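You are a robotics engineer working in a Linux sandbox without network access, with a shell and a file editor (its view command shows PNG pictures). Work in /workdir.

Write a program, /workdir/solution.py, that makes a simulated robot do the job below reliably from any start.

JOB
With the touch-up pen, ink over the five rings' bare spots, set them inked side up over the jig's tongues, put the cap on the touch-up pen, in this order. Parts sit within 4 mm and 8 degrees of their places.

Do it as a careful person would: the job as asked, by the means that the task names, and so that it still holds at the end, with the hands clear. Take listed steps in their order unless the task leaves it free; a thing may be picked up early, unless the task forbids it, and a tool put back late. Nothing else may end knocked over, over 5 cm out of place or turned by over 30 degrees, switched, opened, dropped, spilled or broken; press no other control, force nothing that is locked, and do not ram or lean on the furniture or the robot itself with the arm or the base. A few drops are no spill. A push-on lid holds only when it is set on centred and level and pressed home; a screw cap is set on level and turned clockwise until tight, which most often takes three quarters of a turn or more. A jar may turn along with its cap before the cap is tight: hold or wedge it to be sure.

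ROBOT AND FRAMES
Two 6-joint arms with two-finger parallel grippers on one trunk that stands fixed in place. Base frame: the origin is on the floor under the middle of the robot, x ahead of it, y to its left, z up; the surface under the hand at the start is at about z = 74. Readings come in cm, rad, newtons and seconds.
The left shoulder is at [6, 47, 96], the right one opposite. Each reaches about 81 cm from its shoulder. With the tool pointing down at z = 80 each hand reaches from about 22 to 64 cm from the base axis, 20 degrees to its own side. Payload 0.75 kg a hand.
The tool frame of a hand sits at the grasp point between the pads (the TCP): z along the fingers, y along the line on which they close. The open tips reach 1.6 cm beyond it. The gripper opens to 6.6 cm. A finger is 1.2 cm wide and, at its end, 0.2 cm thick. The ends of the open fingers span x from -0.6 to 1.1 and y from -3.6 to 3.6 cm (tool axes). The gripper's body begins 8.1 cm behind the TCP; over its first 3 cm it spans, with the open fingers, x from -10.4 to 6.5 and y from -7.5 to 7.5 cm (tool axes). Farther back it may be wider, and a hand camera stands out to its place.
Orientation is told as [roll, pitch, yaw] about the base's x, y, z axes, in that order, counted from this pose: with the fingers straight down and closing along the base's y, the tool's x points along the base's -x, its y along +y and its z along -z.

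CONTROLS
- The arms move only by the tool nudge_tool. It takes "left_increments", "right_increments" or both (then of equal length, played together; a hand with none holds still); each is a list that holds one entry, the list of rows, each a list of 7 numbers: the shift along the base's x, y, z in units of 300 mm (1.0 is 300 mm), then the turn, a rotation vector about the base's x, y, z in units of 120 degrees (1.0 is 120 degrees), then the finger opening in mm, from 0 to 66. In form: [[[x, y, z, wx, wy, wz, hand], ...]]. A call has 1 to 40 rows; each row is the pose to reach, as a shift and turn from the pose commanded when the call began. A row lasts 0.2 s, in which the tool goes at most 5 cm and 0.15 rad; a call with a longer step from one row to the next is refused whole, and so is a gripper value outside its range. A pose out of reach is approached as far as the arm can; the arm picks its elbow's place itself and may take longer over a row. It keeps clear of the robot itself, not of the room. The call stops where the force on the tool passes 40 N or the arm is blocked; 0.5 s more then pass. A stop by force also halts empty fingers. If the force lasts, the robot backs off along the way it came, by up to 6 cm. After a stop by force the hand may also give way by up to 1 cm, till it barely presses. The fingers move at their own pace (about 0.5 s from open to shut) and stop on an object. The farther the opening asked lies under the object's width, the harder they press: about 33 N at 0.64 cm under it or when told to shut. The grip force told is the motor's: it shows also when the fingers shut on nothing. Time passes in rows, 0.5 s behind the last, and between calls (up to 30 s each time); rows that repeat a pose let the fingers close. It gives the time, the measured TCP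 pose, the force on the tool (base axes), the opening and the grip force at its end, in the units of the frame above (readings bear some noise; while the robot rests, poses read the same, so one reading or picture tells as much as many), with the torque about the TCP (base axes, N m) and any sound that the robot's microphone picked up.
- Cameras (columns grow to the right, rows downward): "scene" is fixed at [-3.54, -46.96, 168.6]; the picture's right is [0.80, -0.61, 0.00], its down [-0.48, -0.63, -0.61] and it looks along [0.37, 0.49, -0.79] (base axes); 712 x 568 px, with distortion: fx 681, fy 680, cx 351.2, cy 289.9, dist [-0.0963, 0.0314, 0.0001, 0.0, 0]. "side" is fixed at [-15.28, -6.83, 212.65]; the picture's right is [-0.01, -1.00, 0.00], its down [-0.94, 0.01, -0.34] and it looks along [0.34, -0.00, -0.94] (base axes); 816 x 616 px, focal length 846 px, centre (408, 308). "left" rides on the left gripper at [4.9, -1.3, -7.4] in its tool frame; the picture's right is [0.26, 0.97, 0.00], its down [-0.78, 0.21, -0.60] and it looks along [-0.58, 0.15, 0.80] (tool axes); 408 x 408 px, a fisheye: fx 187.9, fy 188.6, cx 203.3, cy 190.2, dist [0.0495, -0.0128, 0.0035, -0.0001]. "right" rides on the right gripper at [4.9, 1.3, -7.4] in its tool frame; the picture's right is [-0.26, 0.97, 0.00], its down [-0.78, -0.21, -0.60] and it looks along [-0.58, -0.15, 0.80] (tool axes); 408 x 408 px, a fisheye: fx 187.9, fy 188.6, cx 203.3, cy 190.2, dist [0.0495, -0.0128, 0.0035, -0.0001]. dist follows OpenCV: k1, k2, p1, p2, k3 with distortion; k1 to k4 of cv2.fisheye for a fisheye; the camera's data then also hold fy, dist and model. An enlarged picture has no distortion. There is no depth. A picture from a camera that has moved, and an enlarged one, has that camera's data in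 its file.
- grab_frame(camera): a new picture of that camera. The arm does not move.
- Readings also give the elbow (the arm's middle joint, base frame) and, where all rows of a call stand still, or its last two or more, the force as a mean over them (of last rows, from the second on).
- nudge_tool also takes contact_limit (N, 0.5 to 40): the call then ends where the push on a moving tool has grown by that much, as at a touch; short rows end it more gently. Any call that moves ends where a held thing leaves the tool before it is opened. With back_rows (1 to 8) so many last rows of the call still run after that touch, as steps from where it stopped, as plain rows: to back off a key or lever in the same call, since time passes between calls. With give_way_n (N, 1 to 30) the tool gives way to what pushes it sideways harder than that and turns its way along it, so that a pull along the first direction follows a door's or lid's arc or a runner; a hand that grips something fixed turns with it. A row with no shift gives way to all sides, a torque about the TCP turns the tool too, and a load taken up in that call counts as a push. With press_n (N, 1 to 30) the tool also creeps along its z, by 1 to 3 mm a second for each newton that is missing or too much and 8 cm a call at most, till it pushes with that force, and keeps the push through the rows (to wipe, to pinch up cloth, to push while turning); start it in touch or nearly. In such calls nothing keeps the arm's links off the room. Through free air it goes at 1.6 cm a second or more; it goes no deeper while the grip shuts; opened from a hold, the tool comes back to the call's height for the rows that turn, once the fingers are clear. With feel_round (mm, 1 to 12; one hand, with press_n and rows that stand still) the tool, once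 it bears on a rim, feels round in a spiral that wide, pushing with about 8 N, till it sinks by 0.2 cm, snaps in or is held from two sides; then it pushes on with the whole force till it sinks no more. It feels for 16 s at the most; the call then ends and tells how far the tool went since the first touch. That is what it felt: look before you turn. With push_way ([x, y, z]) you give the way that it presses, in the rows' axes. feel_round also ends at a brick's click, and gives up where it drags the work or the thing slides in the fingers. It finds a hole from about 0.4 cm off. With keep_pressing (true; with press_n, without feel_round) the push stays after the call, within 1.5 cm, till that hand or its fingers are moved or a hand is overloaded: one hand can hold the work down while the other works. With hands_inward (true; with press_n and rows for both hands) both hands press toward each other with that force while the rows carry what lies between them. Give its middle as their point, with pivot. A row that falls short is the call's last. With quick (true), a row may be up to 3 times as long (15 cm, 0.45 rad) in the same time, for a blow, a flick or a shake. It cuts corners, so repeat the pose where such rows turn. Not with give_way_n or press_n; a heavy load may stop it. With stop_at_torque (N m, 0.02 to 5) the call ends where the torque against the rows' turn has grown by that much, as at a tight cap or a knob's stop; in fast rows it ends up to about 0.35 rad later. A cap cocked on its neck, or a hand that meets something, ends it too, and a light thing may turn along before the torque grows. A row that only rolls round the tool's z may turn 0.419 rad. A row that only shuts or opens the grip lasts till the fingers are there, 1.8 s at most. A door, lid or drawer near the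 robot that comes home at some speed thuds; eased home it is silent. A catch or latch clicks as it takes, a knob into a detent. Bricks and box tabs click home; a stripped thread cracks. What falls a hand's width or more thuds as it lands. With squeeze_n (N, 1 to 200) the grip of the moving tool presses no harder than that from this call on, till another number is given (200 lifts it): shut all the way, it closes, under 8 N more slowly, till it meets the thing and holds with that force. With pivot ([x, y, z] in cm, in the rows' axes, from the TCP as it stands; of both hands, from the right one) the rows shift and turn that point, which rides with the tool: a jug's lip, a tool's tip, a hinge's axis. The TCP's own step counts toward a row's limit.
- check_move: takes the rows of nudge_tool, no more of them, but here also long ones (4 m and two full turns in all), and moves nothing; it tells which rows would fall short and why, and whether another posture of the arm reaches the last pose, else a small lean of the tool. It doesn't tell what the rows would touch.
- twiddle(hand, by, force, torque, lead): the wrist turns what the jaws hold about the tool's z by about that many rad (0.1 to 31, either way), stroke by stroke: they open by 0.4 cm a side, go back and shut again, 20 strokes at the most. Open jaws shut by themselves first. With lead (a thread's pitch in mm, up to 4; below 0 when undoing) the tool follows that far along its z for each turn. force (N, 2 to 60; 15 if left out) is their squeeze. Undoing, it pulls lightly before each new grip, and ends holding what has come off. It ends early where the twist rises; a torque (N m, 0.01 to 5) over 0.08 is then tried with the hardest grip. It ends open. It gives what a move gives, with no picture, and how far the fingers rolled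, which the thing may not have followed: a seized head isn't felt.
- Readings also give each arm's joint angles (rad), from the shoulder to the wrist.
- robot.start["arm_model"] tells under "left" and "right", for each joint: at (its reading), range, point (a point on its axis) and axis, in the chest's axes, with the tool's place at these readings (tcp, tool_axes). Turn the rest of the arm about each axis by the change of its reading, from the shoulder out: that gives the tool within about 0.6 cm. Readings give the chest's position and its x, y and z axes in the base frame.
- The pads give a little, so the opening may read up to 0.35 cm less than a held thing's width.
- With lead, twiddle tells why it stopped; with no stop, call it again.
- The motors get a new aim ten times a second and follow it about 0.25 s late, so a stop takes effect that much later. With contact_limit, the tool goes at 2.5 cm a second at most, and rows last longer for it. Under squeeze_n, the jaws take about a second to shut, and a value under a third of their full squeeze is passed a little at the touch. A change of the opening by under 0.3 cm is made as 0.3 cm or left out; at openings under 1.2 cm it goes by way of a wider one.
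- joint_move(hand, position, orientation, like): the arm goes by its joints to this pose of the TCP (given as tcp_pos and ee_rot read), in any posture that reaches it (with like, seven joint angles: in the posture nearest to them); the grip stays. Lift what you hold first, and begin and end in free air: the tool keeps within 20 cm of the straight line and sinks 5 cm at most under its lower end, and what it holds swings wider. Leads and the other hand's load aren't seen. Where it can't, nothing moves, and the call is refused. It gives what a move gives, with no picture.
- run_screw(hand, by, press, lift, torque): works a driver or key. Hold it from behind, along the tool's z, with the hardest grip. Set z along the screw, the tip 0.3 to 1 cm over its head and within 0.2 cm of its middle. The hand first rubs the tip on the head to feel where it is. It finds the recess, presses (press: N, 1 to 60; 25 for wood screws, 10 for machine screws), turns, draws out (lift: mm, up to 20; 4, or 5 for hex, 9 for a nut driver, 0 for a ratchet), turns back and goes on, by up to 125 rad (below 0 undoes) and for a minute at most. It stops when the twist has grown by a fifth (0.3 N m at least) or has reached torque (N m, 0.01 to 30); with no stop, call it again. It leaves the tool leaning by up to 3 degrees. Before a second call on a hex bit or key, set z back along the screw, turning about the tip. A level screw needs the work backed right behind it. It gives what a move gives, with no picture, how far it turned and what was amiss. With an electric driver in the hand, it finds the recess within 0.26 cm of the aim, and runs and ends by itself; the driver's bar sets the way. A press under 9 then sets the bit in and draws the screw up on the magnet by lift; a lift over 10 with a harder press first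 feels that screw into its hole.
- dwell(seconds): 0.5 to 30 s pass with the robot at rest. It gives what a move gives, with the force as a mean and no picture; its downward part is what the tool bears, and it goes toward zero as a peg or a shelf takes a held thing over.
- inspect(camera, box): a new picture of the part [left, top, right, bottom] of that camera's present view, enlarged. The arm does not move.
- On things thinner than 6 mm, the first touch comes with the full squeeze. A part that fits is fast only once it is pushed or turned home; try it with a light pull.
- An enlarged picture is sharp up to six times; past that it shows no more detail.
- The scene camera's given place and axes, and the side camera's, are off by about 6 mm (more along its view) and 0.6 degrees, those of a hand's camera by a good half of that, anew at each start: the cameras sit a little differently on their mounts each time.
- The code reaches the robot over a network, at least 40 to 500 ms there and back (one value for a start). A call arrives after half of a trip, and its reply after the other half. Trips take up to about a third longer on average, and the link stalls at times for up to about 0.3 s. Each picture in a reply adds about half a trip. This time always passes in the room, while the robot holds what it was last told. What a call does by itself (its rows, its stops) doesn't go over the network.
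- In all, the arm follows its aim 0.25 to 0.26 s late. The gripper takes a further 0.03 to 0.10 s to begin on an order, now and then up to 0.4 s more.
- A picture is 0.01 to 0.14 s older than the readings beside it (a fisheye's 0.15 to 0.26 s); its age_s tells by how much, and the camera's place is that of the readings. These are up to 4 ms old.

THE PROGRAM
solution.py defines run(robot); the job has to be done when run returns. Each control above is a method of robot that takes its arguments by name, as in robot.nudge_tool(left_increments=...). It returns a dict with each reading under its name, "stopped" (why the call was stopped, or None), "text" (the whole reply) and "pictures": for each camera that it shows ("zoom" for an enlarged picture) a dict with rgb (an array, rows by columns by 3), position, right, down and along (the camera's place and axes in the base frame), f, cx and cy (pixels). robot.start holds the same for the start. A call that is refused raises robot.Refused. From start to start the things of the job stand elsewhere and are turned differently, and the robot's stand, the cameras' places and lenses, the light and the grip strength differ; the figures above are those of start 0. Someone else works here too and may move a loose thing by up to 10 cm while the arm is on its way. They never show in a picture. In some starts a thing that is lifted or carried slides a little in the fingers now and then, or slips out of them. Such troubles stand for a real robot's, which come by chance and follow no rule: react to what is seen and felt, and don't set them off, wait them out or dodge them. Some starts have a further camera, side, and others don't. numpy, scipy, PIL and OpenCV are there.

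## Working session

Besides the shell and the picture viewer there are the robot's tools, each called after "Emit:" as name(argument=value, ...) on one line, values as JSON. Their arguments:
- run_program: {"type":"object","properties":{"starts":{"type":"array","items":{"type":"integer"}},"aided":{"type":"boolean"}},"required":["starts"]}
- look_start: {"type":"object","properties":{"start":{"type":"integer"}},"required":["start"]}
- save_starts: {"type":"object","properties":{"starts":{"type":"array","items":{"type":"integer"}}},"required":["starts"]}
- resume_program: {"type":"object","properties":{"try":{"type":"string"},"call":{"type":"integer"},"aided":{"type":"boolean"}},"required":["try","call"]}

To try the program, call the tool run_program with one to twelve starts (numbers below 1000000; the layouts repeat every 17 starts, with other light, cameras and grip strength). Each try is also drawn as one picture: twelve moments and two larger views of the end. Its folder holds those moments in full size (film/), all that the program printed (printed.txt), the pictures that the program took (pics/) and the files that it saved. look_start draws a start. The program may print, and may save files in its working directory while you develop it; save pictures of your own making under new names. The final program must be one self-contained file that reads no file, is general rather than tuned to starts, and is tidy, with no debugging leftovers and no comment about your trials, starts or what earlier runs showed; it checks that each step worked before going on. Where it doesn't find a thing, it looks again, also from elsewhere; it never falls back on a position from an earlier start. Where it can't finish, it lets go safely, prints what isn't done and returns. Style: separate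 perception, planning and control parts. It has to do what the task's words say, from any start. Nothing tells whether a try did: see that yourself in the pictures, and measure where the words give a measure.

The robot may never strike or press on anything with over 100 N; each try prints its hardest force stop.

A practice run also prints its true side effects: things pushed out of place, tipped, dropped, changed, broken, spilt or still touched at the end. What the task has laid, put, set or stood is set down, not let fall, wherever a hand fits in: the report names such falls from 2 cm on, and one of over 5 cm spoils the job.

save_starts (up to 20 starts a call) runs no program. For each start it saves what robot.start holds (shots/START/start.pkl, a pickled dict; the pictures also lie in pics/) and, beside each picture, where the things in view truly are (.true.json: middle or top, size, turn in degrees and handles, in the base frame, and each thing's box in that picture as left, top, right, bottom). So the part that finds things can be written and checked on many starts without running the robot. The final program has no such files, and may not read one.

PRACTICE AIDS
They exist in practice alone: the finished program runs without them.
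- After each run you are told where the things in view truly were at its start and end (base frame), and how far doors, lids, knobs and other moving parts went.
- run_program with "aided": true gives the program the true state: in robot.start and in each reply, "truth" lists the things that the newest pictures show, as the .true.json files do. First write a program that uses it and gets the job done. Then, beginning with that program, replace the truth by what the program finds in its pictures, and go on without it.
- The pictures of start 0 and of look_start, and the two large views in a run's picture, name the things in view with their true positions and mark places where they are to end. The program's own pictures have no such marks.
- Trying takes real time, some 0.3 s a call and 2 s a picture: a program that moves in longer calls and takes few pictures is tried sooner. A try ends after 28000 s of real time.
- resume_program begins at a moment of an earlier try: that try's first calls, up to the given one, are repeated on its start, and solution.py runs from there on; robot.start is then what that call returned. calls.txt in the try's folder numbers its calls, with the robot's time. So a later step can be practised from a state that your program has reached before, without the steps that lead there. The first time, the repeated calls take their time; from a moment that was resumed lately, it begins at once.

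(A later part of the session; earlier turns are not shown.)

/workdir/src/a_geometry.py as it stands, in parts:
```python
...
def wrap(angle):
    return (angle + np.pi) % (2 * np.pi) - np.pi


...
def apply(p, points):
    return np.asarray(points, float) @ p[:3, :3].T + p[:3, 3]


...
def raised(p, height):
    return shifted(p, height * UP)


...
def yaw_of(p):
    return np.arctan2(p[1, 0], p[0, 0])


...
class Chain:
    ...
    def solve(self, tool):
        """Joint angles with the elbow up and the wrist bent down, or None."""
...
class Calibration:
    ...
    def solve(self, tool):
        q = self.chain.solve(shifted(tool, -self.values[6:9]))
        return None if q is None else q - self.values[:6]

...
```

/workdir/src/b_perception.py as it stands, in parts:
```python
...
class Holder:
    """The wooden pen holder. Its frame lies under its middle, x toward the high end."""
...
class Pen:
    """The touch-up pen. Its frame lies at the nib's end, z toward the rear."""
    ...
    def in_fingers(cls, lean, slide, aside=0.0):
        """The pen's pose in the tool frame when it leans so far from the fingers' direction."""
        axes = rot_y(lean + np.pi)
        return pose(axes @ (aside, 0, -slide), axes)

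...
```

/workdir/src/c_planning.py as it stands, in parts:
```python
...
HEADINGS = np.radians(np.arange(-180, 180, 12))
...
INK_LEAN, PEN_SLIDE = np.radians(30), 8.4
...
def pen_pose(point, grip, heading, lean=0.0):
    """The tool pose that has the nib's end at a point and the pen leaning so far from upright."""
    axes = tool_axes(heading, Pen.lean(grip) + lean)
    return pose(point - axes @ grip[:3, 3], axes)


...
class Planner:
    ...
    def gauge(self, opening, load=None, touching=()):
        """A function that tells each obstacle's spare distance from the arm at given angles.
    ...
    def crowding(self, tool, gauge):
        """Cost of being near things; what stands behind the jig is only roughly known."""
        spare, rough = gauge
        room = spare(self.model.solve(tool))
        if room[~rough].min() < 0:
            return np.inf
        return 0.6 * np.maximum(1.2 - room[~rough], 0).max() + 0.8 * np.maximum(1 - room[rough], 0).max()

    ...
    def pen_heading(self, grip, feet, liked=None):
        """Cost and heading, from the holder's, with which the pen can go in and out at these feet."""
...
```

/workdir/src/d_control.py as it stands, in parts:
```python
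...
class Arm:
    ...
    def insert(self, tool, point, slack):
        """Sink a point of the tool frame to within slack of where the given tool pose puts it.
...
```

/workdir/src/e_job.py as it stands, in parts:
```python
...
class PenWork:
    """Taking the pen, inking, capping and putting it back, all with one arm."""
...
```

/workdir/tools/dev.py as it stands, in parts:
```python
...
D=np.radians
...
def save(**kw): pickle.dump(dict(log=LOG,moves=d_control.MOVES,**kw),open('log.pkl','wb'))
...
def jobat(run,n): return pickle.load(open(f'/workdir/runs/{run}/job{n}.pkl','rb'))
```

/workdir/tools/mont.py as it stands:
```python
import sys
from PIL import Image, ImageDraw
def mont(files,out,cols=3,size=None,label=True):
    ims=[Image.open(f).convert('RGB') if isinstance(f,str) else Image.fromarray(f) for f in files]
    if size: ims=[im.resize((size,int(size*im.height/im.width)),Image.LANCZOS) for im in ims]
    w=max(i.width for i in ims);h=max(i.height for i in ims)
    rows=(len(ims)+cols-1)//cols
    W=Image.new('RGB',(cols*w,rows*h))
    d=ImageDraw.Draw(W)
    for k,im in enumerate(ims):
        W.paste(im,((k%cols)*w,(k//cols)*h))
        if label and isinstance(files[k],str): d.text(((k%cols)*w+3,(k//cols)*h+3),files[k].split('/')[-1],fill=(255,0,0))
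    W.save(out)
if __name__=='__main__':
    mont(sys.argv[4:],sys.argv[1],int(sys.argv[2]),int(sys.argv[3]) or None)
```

View /workdir/runs/066_start2002/film.png

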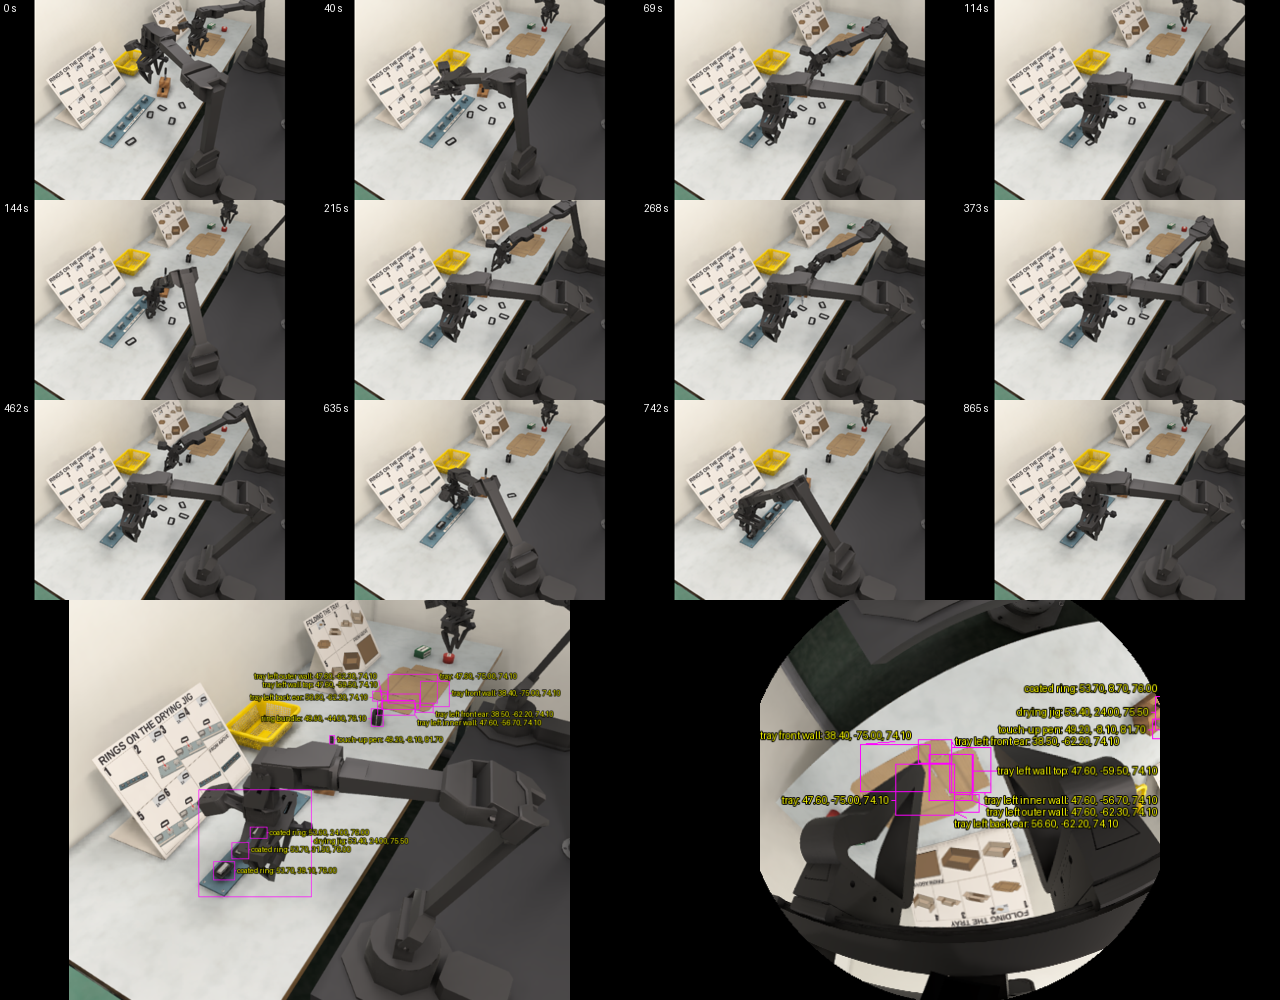

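```bash
cd /workdir; cat > /tmp/reach.py <<'E'
import sys,glob,re; sys.path.insert(0,'/workdir/tools')
from dev import *
for run in sys.argv[1:]:
    n=[int(l.split()[-1]) for l in open(f'/workdir/runs/{run}/notes.txt') if l.startswith('STEP take_to_cap')][0]
    job=jobat(run,n); pl=job.arms[1].planner; room=job.room
    print(run,room.holder[:3,3],'cal',pl.model.values[:9],'limits',pl.model.chain.limits[1])
    feet=[Holder.HOLE,Holder.HOLE,PenWork.CAP_HOME]
    for lean in (12,20,30,36,42):
        g=Pen.in_fingers(D(lean),PEN_SLIDE,0.15*(lean>25))
        c,h=pl.pen_heading(g,feet)
        print(lean,round(c,2),None if h is None else round(np.degrees(h+yaw_of(room.holder))), 'left',job.arms[0].planner.pen_heading(g,feet)[0])
        if lean>=30:
          for yaw in HEADINGS:
            if abs(wrap(yaw+yaw_of(room.holder)-0.8))>.35: continue
            tools=[pen_pose(apply(room.holder,f),g,yaw_of(room.holder)+yaw) for f in feet[1:]]
            tools=tools+[raised(t,8.5) for t in tools]
            qs=[pl.model.solve(t) for t in tools]
            print('    ',round(np.degrees(yaw+yaw_of(room.holder))),[None if q is None else np.round(q[[1,2,3,4]],2).tolist() for q in qs],[round(pl.crowding(t,pl.gauge(44.,None,('pen',))),1) for t,q in zip(tools,qs) if q is not None])
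E
ls runs | grep -E 'start(13|115)$'; python /tmp/reach.py 065_start115 057_start13; sed -n 400,520p src/c_planning.py
```

```text
015_start13
057_start13
065_start115
065_start115 [48.12 -5.58 74.02] cal [-0.   -0.    0.   -0.02 -0.03  0.07 -1.35 -0.08  0.05] limits [-1.82  1.22]
12 1.44 45 left inf
20 0.52 45 left inf
30 0.6 57 left inf
     33 [[0.66, 1.46, -0.15, 0.53], [0.74, 1.27, -0.21, 0.65], [0.54, 1.37, -0.11, 0.74], [0.63, 1.17, -0.16, 0.86]] [np.float64(0.5), np.float64(0.0), np.float64(0.0), np.float64(0.0)]
     45 [[0.66, 1.46, 0.11, 0.52], [0.73, 1.29, 0.0, 0.62], [0.53, 1.38, 0.09, 0.73], [0.62, 1.19, 0.01, 0.83]] [np.float64(0.5), np.float64(0.0), np.float64(0.0), np.float64(0.0)]
     57 [[0.67, 1.44, 0.34, 0.58], [0.74, 1.28, 0.22, 0.65], [0.55, 1.35, 0.26, 0.78], [0.63, 1.17, 0.18, 0.85]] [np.float64(0.5), np.float64(0.0), np.float64(0.0), np.float64(0.0)]
36 0.77 9 left 1.2503106814002218
     33 [[0.64, 1.56, -0.28, 0.37], [0.71, 1.38, -0.35, 0.49], [0.49, 1.49, -0.17, 0.57], [0.58, 1.3, -0.24, 0.69]] [np.float64(0.5), np.float64(0.0), np.float64(0.0), np.float64(0.0)]
     45 [[0.63, 1.56, 0.19, 0.35], [0.7, 1.4, -0.01, 0.44], [0.49, 1.49, 0.12, 0.56], [0.57, 1.32, 0.0, 0.65]] [np.float64(0.5), np.float64(0.0), np.float64(0.0), np.float64(0.0)]
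     57 [[0.65, 1.53, 0.55, 0.44], [0.71, 1.39, 0.34, 0.48], [0.51, 1.46, 0.38, 0.63], [0.58, 1.3, 0.25, 0.68]] [np.float64(0.5), np.float64(0.0), np.float64(0.0), np.float64(0.0)]
42 0.93 9 left 0.8680445780193005
     33 [[0.62, 1.64, -0.64, 0.22], [0.69, 1.48, -0.61, 0.35], [0.47, 1.58, -0.3, 0.41], [0.55, 1.41, -0.38, 0.53]] [np.float64(0.5), np.float64(0.0), np.float64(0.0), np.float64(0.0)]
     45 [[0.62, 1.65, 0.44, 0.18], [0.67, 1.5, -0.03, 0.26], [0.46, 1.59, 0.2, 0.39], [0.53, 1.43, -0.01, 0.47]] [np.float64(0.5), np.float64(0.0), np.float64(0.0), np.float64(0.0)]
     57 [[0.63, 1.61, 0.93, 0.33], [0.68, 1.48, 0.6, 0.33], [0.48, 1.56, 0.58, 0.49], [0.54, 1.41, 0.38, 0.52]] [np.float64(0.5), np.float64(0.0), np.float64(0.0), np.float64(0.0)]
057_start13 [47.92 -5.64 73.99] cal [-0.01  0.    0.   -0.01 -0.03  0.08 -1.53 -0.07  0.23] limits [-1.82  1.22]
12 1.32 45 left inf
20 0.52 45 left inf
30 0.61 57 left inf
     33 [[0.66, 1.46, -0.17, 0.53], [0.74, 1.28, -0.23, 0.65], [0.53, 1.38, -0.12, 0.74], [0.63, 1.18, -0.18, 0.86]] [np.float64(0.5), np.float64(0.0), np.float64(0.0), np.float64(0.0)]
     45 [[0.66, 1.47, 0.09, 0.52], [0.73, 1.3, -0.02, 0.61], [0.53, 1.39, 0.07, 0.73], [0.62, 1.2, -0.01, 0.82]] [np.float64(0.5), np.float64(0.0), np.float64(0.0), np.float64(0.0)]
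     57 [[0.67, 1.45, 0.33, 0.57], [0.74, 1.28, 0.2, 0.64], [0.54, 1.36, 0.25, 0.77], [0.63, 1.18, 0.16, 0.85]] [np.float64(0.5), np.float64(0.0), np.float64(0.0), np.float64(0.0)]
36 0.78 9 left 1.2232795835042558
     33 [[0.64, 1.56, -0.32, 0.37], [0.71, 1.39, -0.37, 0.49], [0.49, 1.49, -0.2, 0.57], [0.58, 1.3, -0.26, 0.69]] [np.float64(0.5), np.float64(0.0), np.float64(0.0), np.float64(0.0)]
     45 [[0.63, 1.57, 0.16, 0.34], [0.7, 1.41, -0.03, 0.43], [0.49, 1.5, 0.1, 0.55], [0.57, 1.33, -0.02, 0.64]] [np.float64(0.5), np.float64(0.0), np.float64(0.0), np.float64(0.0)]
     57 [[0.65, 1.54, 0.54, 0.43], [0.7, 1.39, 0.33, 0.47], [0.5, 1.47, 0.37, 0.62], [0.58, 1.31, 0.23, 0.67]] [np.float64(0.5), np.float64(0.0), np.float64(0.0), np.float64(0.0)]
42 0.94 9 left 0.8883145954756412
     33 [[0.62, 1.65, -0.7, 0.22], [0.69, 1.48, -0.65, 0.36], [0.46, 1.59, -0.34, 0.41], [0.55, 1.41, -0.41, 0.53]] [np.float64(0.5), np.float64(0.0), np.float64(0.0), np.float64(0.0)]
     45 [[0.62, 1.65, 0.39, 0.17], [0.67, 1.5, -0.08, 0.26], [0.46, 1.6, 0.17, 0.38], [0.53, 1.44, -0.04, 0.46]] [np.float64(0.5), np.float64(0.0), np.float64(0.0), np.float64(0.0)]
     57 [[0.63, 1.62, 0.93, 0.32], [0.68, 1.49, 0.58, 0.32], [0.48, 1.57, 0.57, 0.48], [0.54, 1.42, 0.36, 0.51]] [np.float64(0.5), np.float64(0.0), np.float64(0.0), np.float64(0.0)]
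        options = []
        for yaw, tilt in itertools.product(HEADINGS, np.radians([0, 15, 30, 45])):
            tool = pose(point, tool_axes(yaw, tilt)) @ pose(-Fingers.TIPS)
            options.append(((tilt / 0.5)**2, [shifted(tool, k * pull / 4) for k in range(5)] + [raised(tool, 4.5)]))
        cost, tools = self.choose(options, 0.0, None, ("row", *self.room.rings))
        return cost, tools and tools[0]


def stroke_over(points, outward):
    """The two ends of a pen stroke along a bare patch; it runs outward, where the nib lightens."""
    middle = points.mean(0)
    along = np.r_[np.linalg.eigh(np.cov(points[:, :2].T))[1][:, 1], 0]
    along *= np.sign(along @ outward) or 1
    reach = (points - middle) @ along
    return middle + along * min(reach.min() + 0.12, 0), middle + along * max(reach.max() - 0.06, 0.04)


def tamping_point(ring):
    """The highest point along a ring's top that keeps clear of the ink, in its frame."""
    points = np.c_[Ring.OUTLINE * (0.87, 0.92), np.full(len(Ring.OUTLINE), Ring.THICK)]
    points = points[np.linalg.norm(points - ring.spot, axis=1) > 0.9]
    return points[apply(ring.pose, points)[:, 2].argmax()]


def free_places(room, ring):
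    """Level poses on the open table before the jig, with a cost for being near other things."""
    places = []
    for x, y in itertools.product(np.linspace(-8.5, room.FRONT_EDGE + 4.4, 6), range(-45, 46, 3)):
        place = room.jig @ pose((x, y, 0))
        gap = min([distance(place, other.pose) for other in room.rings if other is not ring and not other.seated_looks]
                  + [distance(place, room.holder) - 4.5])
        if place[0, 3] > 25 and abs(place[1, 3]) < 33 and gap > 6.8:
            cost = 0.3 * max(10 - gap, 0) + 0.25 * max(30 - place[0, 3], 0)
            places += [(cost, place @ pose(axes=rot_z(k * np.pi / 4))) for k in range(8)]
    return places


def pen_places(room, near, slope=0.0):
    """Poses for laying the pen down, nearest first."""
    places = [Pen.lying(x - 7 * np.cos(yaw), y - 7 * np.sin(yaw), yaw, slope)
              for x in room.jig[0, 3] + np.arange(-20, 4, 4) for y in range(-42, 10, 4)
              for yaw in np.radians(np.arange(0, 360, 30))]
    return sorted(places, key=lambda place: distance(place, near))


def plan_rescue(room, planner):
    """How to take up the lying pen: a grip, and a better place to lay it in, or None if it can go home."""
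    def best(grips, place, held, count=1):
        costs = [(cost + planner.pen_at(place, grip, held), cost, grip) for cost, grip in grips]
        return sorted(costs, key=lambda entry: entry[0])[:count]

    homing, others = [], []
    for degrees, slide in itertools.product((56, 63, 70), (8.4, 7.5, 9.3)):
        grip = lying_grip(np.radians(degrees), slide)
        homing.append((planner.pen_heading(grip, [Holder.HOLE + UP])[0] + (degrees - 56) / 7 + abs(slide - 8.4), grip))
    for flip, degrees, slide in itertools.product((0, np.pi), (56, 66, 78, 90, 105, 120, 135), (5.5, 7, 8.4, 10, 11.5)):
        grip = pose(axes=rot_z(flip)) @ lying_grip(np.radians(degrees), slide)
        others.append((abs(degrees - 95) / 30 + abs(slide - 7.5) / 3, grip))
    (cost, _, grip), = best(homing, room.pen_place, False)
    plans = [(cost, grip, None)]
    carrying = [(cost, grip) for cost, _, grip in best(others, room.pen_place, False, 4) if cost < np.inf]
    for place in pen_places(room, room.pen_place) if carrying and cost > 2 * DETOUR else ():
        (onward, _, _), = best(homing[:4:3], place, True)
        if onward < DETOUR + min(cost for cost, _ in homing):
            (cost, _, grip), = best(carrying, place, True)
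            plans += [(cost + onward + 2 * DETOUR, grip, place)] * int(cost < np.inf)
        if len(plans) > 20:
            break
    cost, grip, place = min(plans, key=lambda plan: plan[0])
    return (grip, place) if cost < np.inf else None


def plan_turn(planners, ring):
    """How to turn a ring over where it lies, as (planner, grip, opening, the pose to stand it in), or None."""
    plans = [(np.inf, None)]
    for planner in planners:
        for taking, (grip, opening) in zip(planner.turning_costs(ring.pose, ring), planner.TURNING_GRIPS):
            if taking < 2 * DETOUR:
                cost, place = planner.toppling(ring, grip)
                plans.append((taking + cost, (planner, grip, opening, place)))
    return min(plans, key=lambda plan: plan[0])[1]


def plan_carry(room, planners, ring, purpose=None):
    """The next carry of a ring, as (planner, grip number, place or None for its tongue).

    Without a purpose a ring on the table goes straight to its tongue if one grip suits both places;
    else it goes to a place from which it can. purpose(place, roughly) is the cost of other work there.
    """
    here = [p.taking_costs(ring) for p in planners]
    seat = [p.ring_costs(room.seat(ring.tongue), JIG_PARTS, SEAT_LEANS) for p in planners]
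    plans = []
    if purpose is None and not ring.perched:
        plans = [(a[k] + b[k], p, k, None) for p, a, b in zip(planners, here, seat) for k in range(len(a))]

    def cheapest(costs, place):
        """Rough best (cost, planner, grip number) for handling the ring at a place as well."""
        return min(((c[k] + p.strain(place @ inverse(p.GRIPS[k][1])), p, k) for p, c in zip(planners, costs)
                    for k in np.argsort(c)[:5] if c[k] < np.inf), key=lambda e: e[0], default=(np.inf, None, None))

    if min((plan[0] for plan in plans), default=np.inf) > DETOUR:
        rough = []
        for crowded, place in free_places(room, ring):
            first, second = cheapest(here, place), cheapest(seat, place)
            onward = min(second[0], DETOUR + 4) / 2 + purpose(place, True) if purpose else second[0]
            rough.append((crowded + first[0] + onward + distance(place, ring.pose) / 60, first, second, place))
        rough = sorted((entry for entry in rough if entry[0] < np.inf), key=lambda entry: entry[0])
        for cost, (_, planner, k), (_, next_planner, next_k), place in rough:
            cost += planner.ring_at(place, *planner.GRIPS[k][1:], ("table", ring))[0]
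            if purpose:
                cost += 3 * purpose(place, False)
            else:
                cost += next_planner.ring_at(place, *planner.GRIPS[next_k][1:], ("table", ring))[0]
            if cost < np.inf:
                plans.append((cost + DETOUR, planner, k, place))
            if sum(plan[3] is not None for plan in plans) >= 12:
                break
    best = min(plans, key=lambda plan: plan[0], default=(np.inf,))
    return best[1:] if best[0] < np.inf else None
```

```bash
cd /workdir/runs/066_start2002; ls; head -c 900 calls.txt; echo; grep -n -E "inspect|grab" calls.txt | wc -l; ls pics | tail -8; tail -30 calls.txt | cut -c1-220
```

```text
calls.txt
film
film.png
pics
printed.txt
solution.py
1 0.8 s joint_move
2 1.7 s joint_move
3 7.5 s nudge_tool
4 9.9 s nudge_tool
5 10.0 s grab_frame
6 14.6 s nudge_tool
7 14.7 s grab_frame
8 19.8 s nudge_tool
9 19.8 s grab_frame
10 22.4 s nudge_tool
11 22.5 s grab_frame
12 26.0 s nudge_tool
13 26.1 s grab_frame
14 26.4 s inspect
15 29.7 s nudge_tool
16 29.8 s grab_frame
17 33.4 s nudge_tool
18 35.9 s nudge_tool
19 36.0 s grab_frame
20 40.4 s nudge_tool
21 40.5 s grab_frame
22 43.0 s nudge_tool
23 43.1 s grab_frame
24 45.9 s nudge_tool
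25 46.0 s grab_frame
26 50.4 s nudge_tool
27 56.9 s nudge_tool
28 57.0 s grab_frame
29 60.2 s nudge_tool
30 60.3 s grab_frame
31 62.2 s nudge_tool
32 62.3 s grab_frame
33 66.4 s nudge_tool
34 66.5 s grab_frame
35 69.0 s nudge_tool
36 69.1 s grab_frame
37 72.6 s nudge_tool
38 72.7 s grab_frame
39 75.8 s nudge_tool
40 75.9 s grab_frame
41 76.2 s inspect
42 80.0 s nudge_tool
43 82.2 s nudge_tool
44 82.3 s grab_f
139
761_zoom.json
761_zoom.png
763_zoom.json
763_zoom.png
764_zoom.json
764_zoom.png
823_zoom.json
823_zoom.png
744 834.7 s nudge_tool
745 835.6 s nudge_tool
746 836.5 s nudge_tool
747 837.3 s nudge_tool
748 838.1 s nudge_tool
749 838.9 s nudge_tool
750 839.7 s nudge_tool
751 840.5 s nudge_tool
752 841.4 s nudge_tool
753 842.2 s nudge_tool
754 843.0 s nudge_tool
755 843.8 s nudge_tool
756 844.6 s nudge_tool
757 845.4 s nudge_tool
758 846.2 s nudge_tool
759 847.0 s nudge_tool
760 847.8 s nudge_tool
761 848.7 s nudge_tool
762 849.5 s nudge_tool
763 850.3 s nudge_tool
764 851.1 s nudge_tool
765 851.9 s nudge_tool
766 852.7 s nudge_tool
767 853.5 s nudge_tool
768 854.3 s nudge_tool
769 855.1 s nudge_tool
770 856.6 s nudge_tool
771 858.8 s nudge_tool
772 858.9 s inspect
773 864.7 s nudge_tool
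```

```bash
cd /workdir/runs/066_start2002; ls pics | grep png | sort -n | tr '\n' ' ' | cut -c1-3000; echo; grep -E "inspect|grab" calls.txt | awk '{printf "%s:%s ",$1,$2}' ; cat pics/823_zoom.json
```

```text
000_left.png 000_right.png 000_scene.png 000_side.png 006_left.png 009_left.png 012_left.png 014_left.png 017_left.png 018_zoom.png 020_left.png 024_left.png 027_left.png 029_left.png 032_left.png 036_right.png 038_right.png 041_right.png 043_right.png 046_right.png 048_right.png 051_right.png 052_zoom.png 056_right.png 058_right.png 061_right.png 063_right.png 066_zoom.png 069_zoom.png 074_zoom.png 076_zoom.png 079_zoom.png 081_zoom.png 084_zoom.png 086_zoom.png 100_zoom.png 103_zoom.png 110_zoom.png 113_zoom.png 115_zoom.png 130_zoom.png 133_zoom.png 146_zoom.png 151_zoom.png 153_zoom.png 157_zoom.png 160_zoom.png 162_zoom.png 164_zoom.png 170_zoom.png 178_zoom.png 180_zoom.png 199_zoom.png 207_zoom.png 211_zoom.png 213_zoom.png 215_zoom.png 234_zoom.png 242_zoom.png 245_zoom.png 248_zoom.png 250_zoom.png 277_zoom.png 285_zoom.png 287_zoom.png 306_zoom.png 309_zoom.png 313_zoom.png 315_zoom.png 317_zoom.png 324_zoom.png 328_zoom.png 331_zoom.png 334_zoom.png 336_zoom.png 356_zoom.png 365_zoom.png 367_zoom.png 381_zoom.png 384_zoom.png 388_zoom.png 390_zoom.png 393_zoom.png 395_zoom.png 398_zoom.png 400_zoom.png 404_zoom.png 406_zoom.png 409_zoom.png 411_zoom.png 414_zoom.png 415_zoom.png 417_zoom.png 418_zoom.png 470_zoom.png 473_zoom.png 475_zoom.png 491_zoom.png 493_zoom.png 499_zoom.png 514_zoom.png 518_zoom.png 521_zoom.png 523_zoom.png 534_zoom.png 538_zoom.png 545_zoom.png 561_zoom.png 565_zoom.png 567_zoom.png 569_zoom.png 588_zoom.png 592_zoom.png 600_zoom.png 617_zoom.png 621_zoom.png 624_zoom.png 626_zoom.png 641_zoom.png 643_zoom.png 649_zoom.png 668_zoom.png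 672_zoom.png 674_zoom.png 677_zoom.png 692_zoom.png 695_zoom.png 703_zoom.png 718_zoom.png 722_zoom.png 724_zoom.png 726_zoom.png 728_zoom.png 730_zoom.png 732_zoom.png 735_zoom.png 738_zoom.png 744_zoom.png 760_zoom.png 761_zoom.png 763_zoom.png 764_zoom.png 823_zoom.png 

5:10.0 7:14.7 9:19.8 11:22.5 13:26.1 14:26.4 16:29.8 19:36.0 21:40.5 23:43.1 25:46.0 28:57.0 30:60.3 32:62.3 34:66.5 36:69.1 38:72.7 40:75.9 41:76.2 44:82.3 46:86.1 48:88.8 50:91.4 52:94.3 54:107.5 57:120.5 59:124.5 61:127.7 63:131.5 65:136.2 67:137.8 80:149.8 82:153.8 89:161.3 91:169.3 93:171.2 107:184.1 109:189.4 121:201.1 125:214.8 127:217.8 131:223.3 133:226.8 135:228.3 137:229.7 143:234.0 150:240.2 152:241.8 170:256.0 178:262.7 181:267.8 183:269.5 185:271.1 203:285.4 211:292.3 214:295.6 216:298.3 218:300.2 244:321.0 252:328.1 254:329.7 272:343.7 275:346.8 278:354.0 280:355.4 282:356.9 289:362.1 293:365.5 296:370.9 298:373.1 300:374.5 320:390.6 328:397.7 330:399.3 344:410.3 347:413.1 350:417.4 352:419.0 355:423.7 357:425.6 360:429.1 362:431.7 365:438.7 367:440.1 370:445.5 372:447.5 375:452.4 376:452.6 378:454.2 379:454.4 429:497.4 432:509.6 434:511.2 449:524.9 451:530.1 457:534.4 471:545.2 475:549.6 478:555.7 480:557.3 491:567.4 494:573.1 501:578.2 517:590.9 521:595.3 523:599.3 525:601.2 543:617.5 547:625.2 555:631.3 571:643.9 575:648.1 578:656.3 580:658.0 594:670.7 596:675.6 602:679.8 621:694.5 625:699.1 627:703.4 629:705.0 644:718.3 647:725.4 655:731.5 669:742.4 673:747.4 675:753.0 677:758.0 679:762.1 681:764.4 683:768.4 686:779.3 688:781.7 694:788.9 710:807.6 711:807.8 713:809.2 714:809.6 772:858.9 {"position": [43.54, -12.53, 96.88], "right": [-0.5599, 0.8277, 0.0394], "down": [0.5947, 0.3683, 0.7146], "along": [0.577, 0.4235, -0.6984], "f": 402.3, "cx": 121.6, "cy": 410.5, "age_s": 0.18}
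```

```bash
cd /workdir; grep -n "class Holder" -A95 src/b_perception.py
```

```text
544:class Holder:
545-    """The wooden pen holder. Its frame lies under its middle, x toward the high end."""
546-
547-    HALF = np.array([5.5, 2.985])
548-    STEP, HIGH, LOW = 0.51, 6.63, 2.2
549-    HOLE, SOCKET = np.array([3.0, 0, 0.6]), np.array([-3.0, 0, 0.5])
550-    CAP_LENGTH = 4.1
551-    CORNERS = box_corners((*-HALF, 0), (*HALF, HIGH))
552-    BLOCKS = np.array([[(-HALF[0], -HALF[1], 0), (*HALF, LOW)], [(STEP, -HALF[1], 0), (*HALF, HIGH)]])
553-
554-    @classmethod
555-    def outline(cls, eye, width):
556-        length, half = cls.HALF
557-        side_view = np.array([(-length, 0, 0), (length, 0, 0), (length, 0, cls.HIGH),
558-                              (cls.STEP, 0, cls.HIGH), (cls.STEP, 0, cls.LOW), (-length, 0, cls.LOW)])
559-        across = np.array([0, 1.0, 0])
560-        normals = np.cross(across, unit(np.roll(side_view, -1, 0) - side_view))
561-        parts = []
562-        for k, (a, b) in enumerate(zip(side_view, np.roll(side_view, -1, 0))):
563-            lines = [(a - half * across, a + half * across, normals[k - 1])]
564-            lines += [(a + s * half * across, b + s * half * across, s * across) for s in (-1, 1)]
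565-            for start, end, other in lines:
566-                if (normals[k] @ (eye - start)) * (other @ (eye - start)) < 0:
567-                    parts.append(Edges.line(start, end, 16, -normals[k] - other, 0.3))
568-        edges = Edges.join(parts)
569-        on_wood = [behind_box(edges.points, toward, low + 0.03, high - 0.03)
570-                   for low, high in cls.BLOCKS for toward in (eye, 2 * edges.points - eye)]
571-        return edges.where(~np.any(on_wood, axis=0))
572-
573-    @classmethod
574-    def fit(cls, view, place, slack=0.5):
575-        spread = np.r_[slack, slack, 0.2, 0.005, 0.005, slack / 6]
576-        return align([view], cls.outline, place, spread, search_widths(view, place, slack), woodiness, 1.5)
577-
578-    @classmethod
579-    def detect(cls, view):
580-        """The best fit among the wood-coloured patches in the picture."""
581-        tone = cv2.GaussianBlur(woodiness(view), (0, 0), 1.2)
582-        wood = (tone > np.median(tone[view.clear > 0]) + 25) & (view.clear > 0)
583-        count, labels, stats, middles = cv2.connectedComponentsWithStats(wood.astype(np.uint8))
584-        fits = [Fit(None)]
585-        for k in range(1, count):
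586-            middle = view.on_level(middles[k], TABLE + 2.8)
587-            ray, across, down = view.rays(middles[k] + np.array([(0, 0), (1, 0), (0, 1)]))
588-            area = stats[k, cv2.CC_STAT_AREA] * abs(np.cross(across, down) @ ray) * np.sum((middle - view.eye)**2)
589-            if not (25 < area < 170 and in_work_area(middle)):
590-                continue
591-            patch, guesses = labels == k, []
592-            for yaw in np.radians(np.arange(0, 360, 15)):
593-                place = flat_pose(*middle[:2], yaw) @ pose((-1, 0, 0))
594-                cover = np.any([view.cover(apply(place, box_corners(*b))) for b in cls.BLOCKS], 0) & (view.clear > 0)
595-                guesses.append(((cover & patch).sum() / (cover | patch).sum(), place))
596-            guesses.sort(key=lambda guess: -guess[0])
597-            for overlap, place in guesses[:3]:
598-                for way in (place, place @ pose((2, 0, 0), rot_z(np.pi))) if overlap > 0.5 else ():
599-                    fits.append(cls.fit(view, way, 1.3))
600-        return min(fits, key=lambda fit: fit.misfit if fit.count > 70 else np.inf)
601-
602-    @classmethod
603-    def holds(cls, view, place, foot):
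604-        """Whether the pen's black rear shows where it does when the nib's end is at this foot."""
605-        line = apply(place, foot + np.linspace(11, 13.5, 12)[:, None] * UP)
606-        top = apply(place, [(x, y, cls.HIGH) for x in (1.2, 3, 4.8) for y in (-2.2, 2.2)])
607-        rear, wood = (np.median(view.sample(red(view), view.project(points))) for points in (line, top))
608-        return rear < 0.55 * wood
609-
610-
611-class Pen:
612-    """The touch-up pen. Its frame lies at the nib's end, z toward the rear."""
613-
614-    LENGTH, RADIUS = 14.1, 0.6
615-    END, BALL = np.zeros(3), 0.138
616-    NIB, WIDEST = BALL * UP, 3.2 * UP
617-    # How much nearer to the camera the front is than its outline tells.
618-    NEARER = 0.0
619-    # Height and radius along the front's side; height, radius and brighter side of each change of colour.
620-    FRONT = np.array([(0.2, 0.166), (0.747, 0.241), (1.0, 0.315), (1.5, 0.421), (2.0, 0.465), (2.6, 0.453)])
621-    SEAMS = ((0.747, 0.241, 1), (3.316, RADIUS, -1), (3.534, RADIUS, 1))
622-    BLACK = (-np.inf, 0.747)
623-    # From, to and half width of the black stretches by which a lying pen is told.
624-    MARKS = ((0.05, 0.7, 0.06), (3.3, 3.55, 0.3), (9.65, 14.0, 0.35))
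625-    CORNERS = np.array([(r * np.cos(a), r * np.sin(a), z) for a in np.arange(8) * np.pi / 4
626-                        for r, z in ((0.2, -0.02), (0.26, 0.6), (0.52, 1.6), (0.7, 3.2), (0.75, 9.0))])
627-    HULL = box_corners((-1, -1, -0.9), (1, 1, 9))
628-
629-    @classmethod
630-    def outline(cls, eye, width):
631-        facing, off = unit(eye * (1, 1, 0)), np.linalg.norm(eye[:2])
632-        across = np.cross(UP, facing)
633-
634-        def outward(angles):
635-            return np.cos(angles)[:, None] * facing + np.sin(angles)[:, None] * across
636-
637-        middle = cls.END + cls.BALL * UP
638-        sight = unit(eye - middle)
639-        angles = np.linspace(-1.3, 1.3, 14)[:, None]
```

```bash
cd /workdir/runs/066_start2002; python - <<'E'
from PIL import Image,ImageDraw
ns=[726,728,730,732,735,738,744,760,761,763,764,823]
o=Image.new('RGB',(4*320,3*320))
for i,n in enumerate(ns):
    im=Image.open(f'pics/{n}_zoom.png').resize((320,320)); ImageDraw.Draw(im).text((4,4),str(n),fill=(255,0,255)); o.paste(im,(i%4*320,i//4*320))
o.save('/tmp/m.png')
E
sed -n 680,716p calls.txt | tr '\n' ';'
```

```text
680 764.3 s nudge_tool;681 764.4 s inspect;682 768.2 s nudge_tool;683 768.4 s inspect;684 773.4 s nudge_tool;685 779.2 s nudge_tool;686 779.3 s inspect;687 781.6 s nudge_tool;688 781.7 s inspect;689 782.7 s nudge_tool;690 783.6 s nudge_tool;691 784.4 s nudge_tool;692 786.2 s nudge_tool;693 788.8 s nudge_tool;694 788.9 s inspect;695 790.2 s nudge_tool;696 791.4 s nudge_tool;697 792.7 s nudge_tool;698 793.9 s nudge_tool;699 795.1 s nudge_tool;700 796.3 s nudge_tool;701 797.5 s nudge_tool;702 798.7 s nudge_tool;703 799.9 s nudge_tool;704 801.1 s nudge_tool;705 802.4 s nudge_tool;706 803.6 s nudge_tool;707 804.9 s nudge_tool;708 806.0 s nudge_tool;709 807.5 s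 nudge_tool;710 807.6 s inspect;711 807.8 s inspect;712 809.0 s nudge_tool;713 809.2 s inspect;714 809.6 s inspect;715 811.0 s nudge_tool;716 811.8 s nudge_tool;
```

View /tmp/m.png

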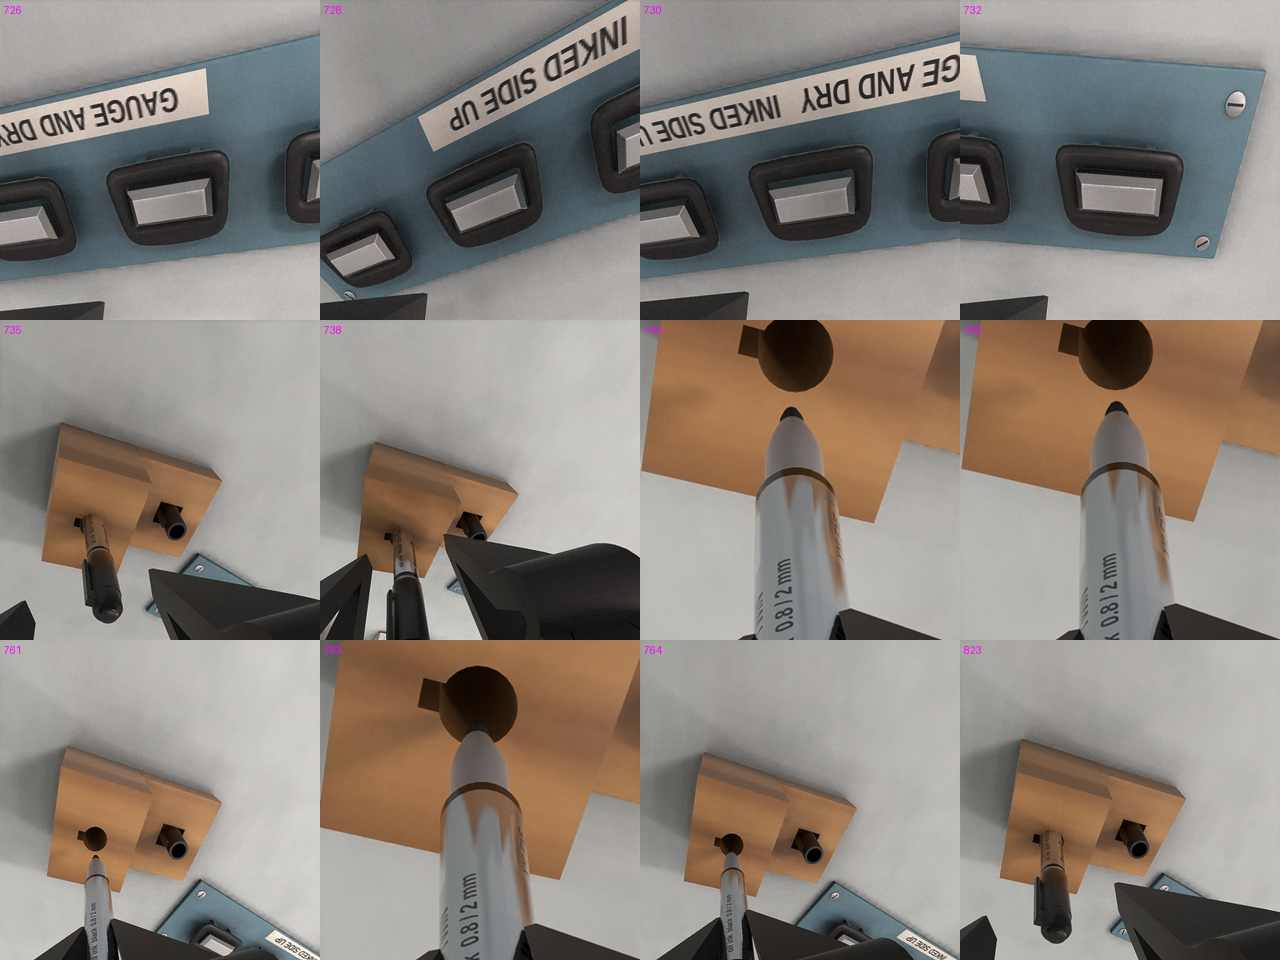

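```bash
cd /workdir; for d in runs/05[679]_* runs/06[45]_*; do echo -n "$(basename $d): "; sed -n '/STEP take_to_cap/,$p' $d/notes.txt | grep -E '^  pen ' | awk '{printf "%s(%s) ",$4,$0~/\[/?substr($0,index($0,"]")-5,5):""}'; echo; done
cat > /tmp/reach.py <<'E'
import sys,glob,re; sys.path.insert(0,'/workdir/tools')
from dev import *
for run in sys.argv[1:]:
    n=[int(l.split()[-1]) for l in open(f'/workdir/runs/{run}/notes.txt') if l.startswith('STEP take_to_cap')][0]
    job=jobat(run,n); pl=job.arms[1].planner; room=job.room
    feet=[Holder.HOLE,Holder.HOLE,PenWork.CAP_HOME]
    print(run,room.holder[:2,3],[(lean,round(float(pl.pen_heading(Pen.in_fingers(D(lean),PEN_SLIDE,0.15*(lean>25)),feet)[0]),1)) for lean in (0,4,6,8,10,12,16,20,25,30,35,42)])
E
python /tmp/reach.py $(ls runs | grep -E '^06[45]_')
```

```text
056_start10: 9.3( 8.11) 9.3( 8.11) 9.5( 8.15) 10.1( 8.17) 10.3( 8.18) 10.3( 8.18) 
056_start3: 12.2( 8.39) 12.2( 8.39) 12.3( 8.33) 13.5( 8.06) 13.6( 8.09) 13.6( 8.09) 
056_start4: 11.2( 8.65) 11.1( 8.65) 11.4( 8.65) 11.8( 8.65) 11.7( 8.32) 11.6( 8.06) 
056_start8: 12.8( 8.15) 12.8( 8.15) 13.1( 8.16) 15.7( 8.14) 15.8( 8.14) 15.8( 8.14) 
057_start11: 9.8( 8.08) 9.8( 8.08) 10.0( 8.11) 11.5( 8.07) 11.9( 8.03) 11.9( 8.02) 
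057_start12: 12.8( 8.39) 12.8( 8.39) 12.6( 8.17) 13.3( 8.13) 13.3( 8.1 ) 13.3( 8.1 ) 
057_start13: 13.3( 8.41) 13.4( 8.41) 13.4( 8.35) 14.9( 8.09) 15.1( 8.1 ) 15.1( 8.1 ) 
057_start14: 11.1( 8.67) 10.7( 8.39) 10.9( 8.4 ) 9.9( 8.39) 12.4( 8.2 ) 12.4( 8.2 ) 
057_start15: 9.5( 8.39) 9.5( 8.39) 9.4( 8.13) 9.2( 8.38) 11.5( 8.07) 11.4( 8.07) 
057_start16: 11.1( 8.41) 11.1( 8.41) 11.2( 8.41) 13.2( 8.41) 14.2( 8.43) 13.0( 8.43) 
059_start17: 11.5( 8.16) 11.5( 8.16) 11.6( 8.16) 10.8( 8.17) 10.7( 8.18) 10.7( 8.18) 
064_start100: 9.8( 8.11) 10.0( 8.34) 10.2( 8.3 ) 11.4( 8.01) 11.4( 8.02) 11.4( 8.02) 
064_start101: 10.2( 8.4 ) 10.2( 8.4 ) 10.3( 8.4 ) 10.1( 8.4 ) 10.8( 8.41) 10.8( 8.41) 
064_start102: 13.4( 8.14) 13.3( 8.14) 13.5( 8.14) 12.8( 8.15) 15.5( 7.93) 15.5( 7.97) 
064_start103: 12.4( 8.4 ) 12.4( 8.4 ) 12.5( 8.4 ) 15.7( 8.4 ) 16.8( 8.16) 16.7( 8.16) 
064_start107: 9.6( 8.13) 9.6( 8.13) 9.6( 8.16) 10.7( 8.18) 11.4( 8.13) 10.8( 8.12) 
064_start109: 13.9( 8.18) 13.8( 8.18) 13.9( 8.19) 14.8( 8.4 ) 13.2( 8.36) 14.1( 8.37) 
065_start104: 11.0( 8.4 ) 11.0( 8.39) 11.0( 8.39) 12.5( 8.12) 12.5( 8.12) 12.5( 8.12) 
065_start105: 12.8( 8.4 ) 12.8( 8.4 ) 12.9( 8.4 ) 13.1( 8.13) 13.1( 8.13) 13.2( 8.13) 
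065_start106: 12.2( 8.39) 11.8( 8.13) 11.9( 8.13) 12.6( 7.89) 12.6( 7.89) 12.7( 7.89) 
065_start108: 14.0( 8.13) 14.0( 8.13) 14.0( 8.14) 16.0( 8.12) 17.0( 8.1 ) 17.1( 8.1 ) 
065_start110: 10.7( 8.39) 10.7( 8.39) 10.8( 8.39) 12.2( 8.14) 12.2( 8.14) 12.2( 8.14) 
065_start111: 7.6( 8.1 ) 7.6( 8.1 ) 8.0( 8.38) 10.0( 8.09) 10.1( 8.09) 10.1( 8.09) 
065_start112: 13.2( 8.37) 13.1( 8.37) 13.3( 8.33) 13.9( 8.09) 13.9( 8.09) 14.0( 8.09) 
065_start113: 9.1( 8.1 ) 9.1( 8.1 ) 9.2( 8.12) 10.6( 7.87) 11.3( 7.91) 11.4( 7.91) 
065_start114: 10.2( 8.38) 10.2( 8.38) 10.3( 8.38) 10.5( 8.12) 10.6( 8.13) 10.6( 8.13) 
065_start115: 11.0( 8.1 ) 11.0( 8.1 ) 11.1( 8.1 ) 13.8( 8.09) 13.9( 8.09) 13.9( 8.09) 
065_start116: 10.6( 8.39) 10.3( 8.15) 10.5( 8.16) 9.6( 8.16) 11.9( 7.98) 12.0( 7.99) 
065_start119: 10.2( 8.64) 9.7( 8.34) 9.8( 8.34) 9.7( 8.34) 8.0( 8.33) 8.7( 8.34) 10.5( 8.07) 13.4( 8.05) 
064_start100 [ 36.55 -31.04] [(0, 0.4), (4, 0.4), (6, 0.5), (8, 0.5), (10, 0.5), (12, 0.6), (16, 0.7), (20, 0.8), (25, 1.0), (30, 1.1), (35, 1.2), (42, 1.2)]
064_start101 [ 47.49 -28.52] [(0, 0.4), (4, 0.4), (6, 0.5), (8, 0.5), (10, 0.5), (12, 0.5), (16, 0.5), (20, 0.7), (25, 0.8), (30, 1.0), (35, 1.1), (42, 1.2)]
064_start102 [ 41.14 -29.7 ] [(0, 0.4), (4, 0.4), (6, 0.5), (8, 0.5), (10, 0.5), (12, 0.5), (16, 0.6), (20, 0.8), (25, 0.9), (30, 1.1), (35, 1.2), (42, 1.2)]
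064_start103 [ 31.69 -11.08] [(0, 0.4), (4, 0.4), (6, 0.5), (8, 0.5), (10, 0.5), (12, 0.5), (16, 0.6), (20, 0.7), (25, 0.9), (30, 1.0), (35, 1.1), (42, 1.2)]
064_start107 [ 33.18 -19.37] [(0, 0.4), (4, 0.4), (6, 0.5), (8, 0.5), (10, 0.5), (12, 0.5), (16, 0.7), (20, 0.8), (25, 0.9), (30, 1.1), (35, 1.2), (42, 1.2)]
064_start109 [ 48.98 -19.91] [(0, 0.4), (4, 0.5), (6, 0.5), (8, 0.5), (10, 0.5), (12, 0.5), (16, 0.5), (20, 0.5), (25, 0.7), (30, 0.8), (35, 1.0), (42, 1.1)]
065_start104 [ 45.48 -17.  ] [(0, 0.4), (4, 0.4), (6, 0.5), (8, 0.5), (10, 0.5), (12, 0.5), (16, 0.5), (20, 0.5), (25, 0.6), (30, 0.8), (35, 0.9), (42, 1.1)]
065_start105 [ 46.61 -20.99] [(0, 0.4), (4, 0.4), (6, 0.5), (8, 0.5), (10, 0.5), (12, 0.5), (16, 0.5), (20, 0.6), (25, 0.7), (30, 0.9), (35, 1.0), (42, 1.1)]
065_start106 [ 50.66 -13.24] [(0, 0.4), (4, 0.4), (6, 0.5), (8, 0.5), (10, 0.5), (12, 0.5), (16, 0.5), (20, 0.6), (25, 0.7), (30, 0.8), (35, 1.0), (42, 1.1)]
065_start108 [ 47.95 -23.88] [(0, 0.4), (4, 0.4), (6, 0.5), (8, 0.5), (10, 0.5), (12, 0.5), (16, 0.5), (20, 0.6), (25, 0.8), (30, 0.9), (35, 1.0), (42, 1.1)]
065_start110 [ 24.34 -16.24] [(0, 0.4), (4, 0.4), (6, 0.5), (8, 0.5), (10, 0.5), (12, 0.5), (16, 0.7), (20, 0.8), (25, 0.9), (30, 1.1), (35, 1.2), (42, 1.2)]
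065_start111 [ 50.89 -26.26] [(0, 0.4), (4, 0.4), (6, 0.5), (8, 0.5), (10, 0.5), (12, 0.5), (16, 0.5), (20, 0.5), (25, 0.7), (30, 0.9), (35, 1.0), (42, 1.1)]
065_start112 [ 41.35 -22.1 ] [(0, 0.4), (4, 0.4), (6, 0.5), (8, 0.5), (10, 0.5), (12, 0.5), (16, 0.5), (20, 0.7), (25, 0.8), (30, 1.0), (35, 1.1), (42, 1.2)]
065_start113 [36.19 -3.61] [(0, 0.4), (4, 0.4), (6, 0.5), (8, 0.5), (10, 0.5), (12, 0.5), (16, 0.5), (20, 0.5), (25, 0.6), (30, 0.8), (35, 0.9), (42, 1.0)]
065_start114 [ 29.89 -17.3 ] [(0, 0.4), (4, 0.4), (6, 0.5), (8, 0.5), (10, 0.5), (12, 0.5), (16, 0.6), (20, 0.7), (25, 0.9), (30, 1.0), (35, 1.1), (42, 1.2)]
065_start115 [48.12 -5.58] [(0, inf), (4, inf), (6, inf), (8, inf), (10, inf), (12, 1.4), (16, 0.6), (20, 0.5), (25, 0.5), (30, 0.6), (35, 0.7), (42, 0.9)]
065_start116 [ 39.87 -14.91] [(0, 0.4), (4, 0.4), (6, 0.5), (8, 0.5), (10, 0.5), (12, 0.5), (16, 0.5), (20, 0.6), (25, 0.8), (30, 0.9), (35, 1.1), (42, 1.2)]
065_start119 [ 41.29 -29.84] [(0, 0.4), (4, 0.4), (6, 0.5), (8, 0.5), (10, 0.5), (12, 0.5), (16, 0.6), (20, 0.8), (25, 0.9), (30, 1.1), (35, 1.2), (42, 1.2)]
```

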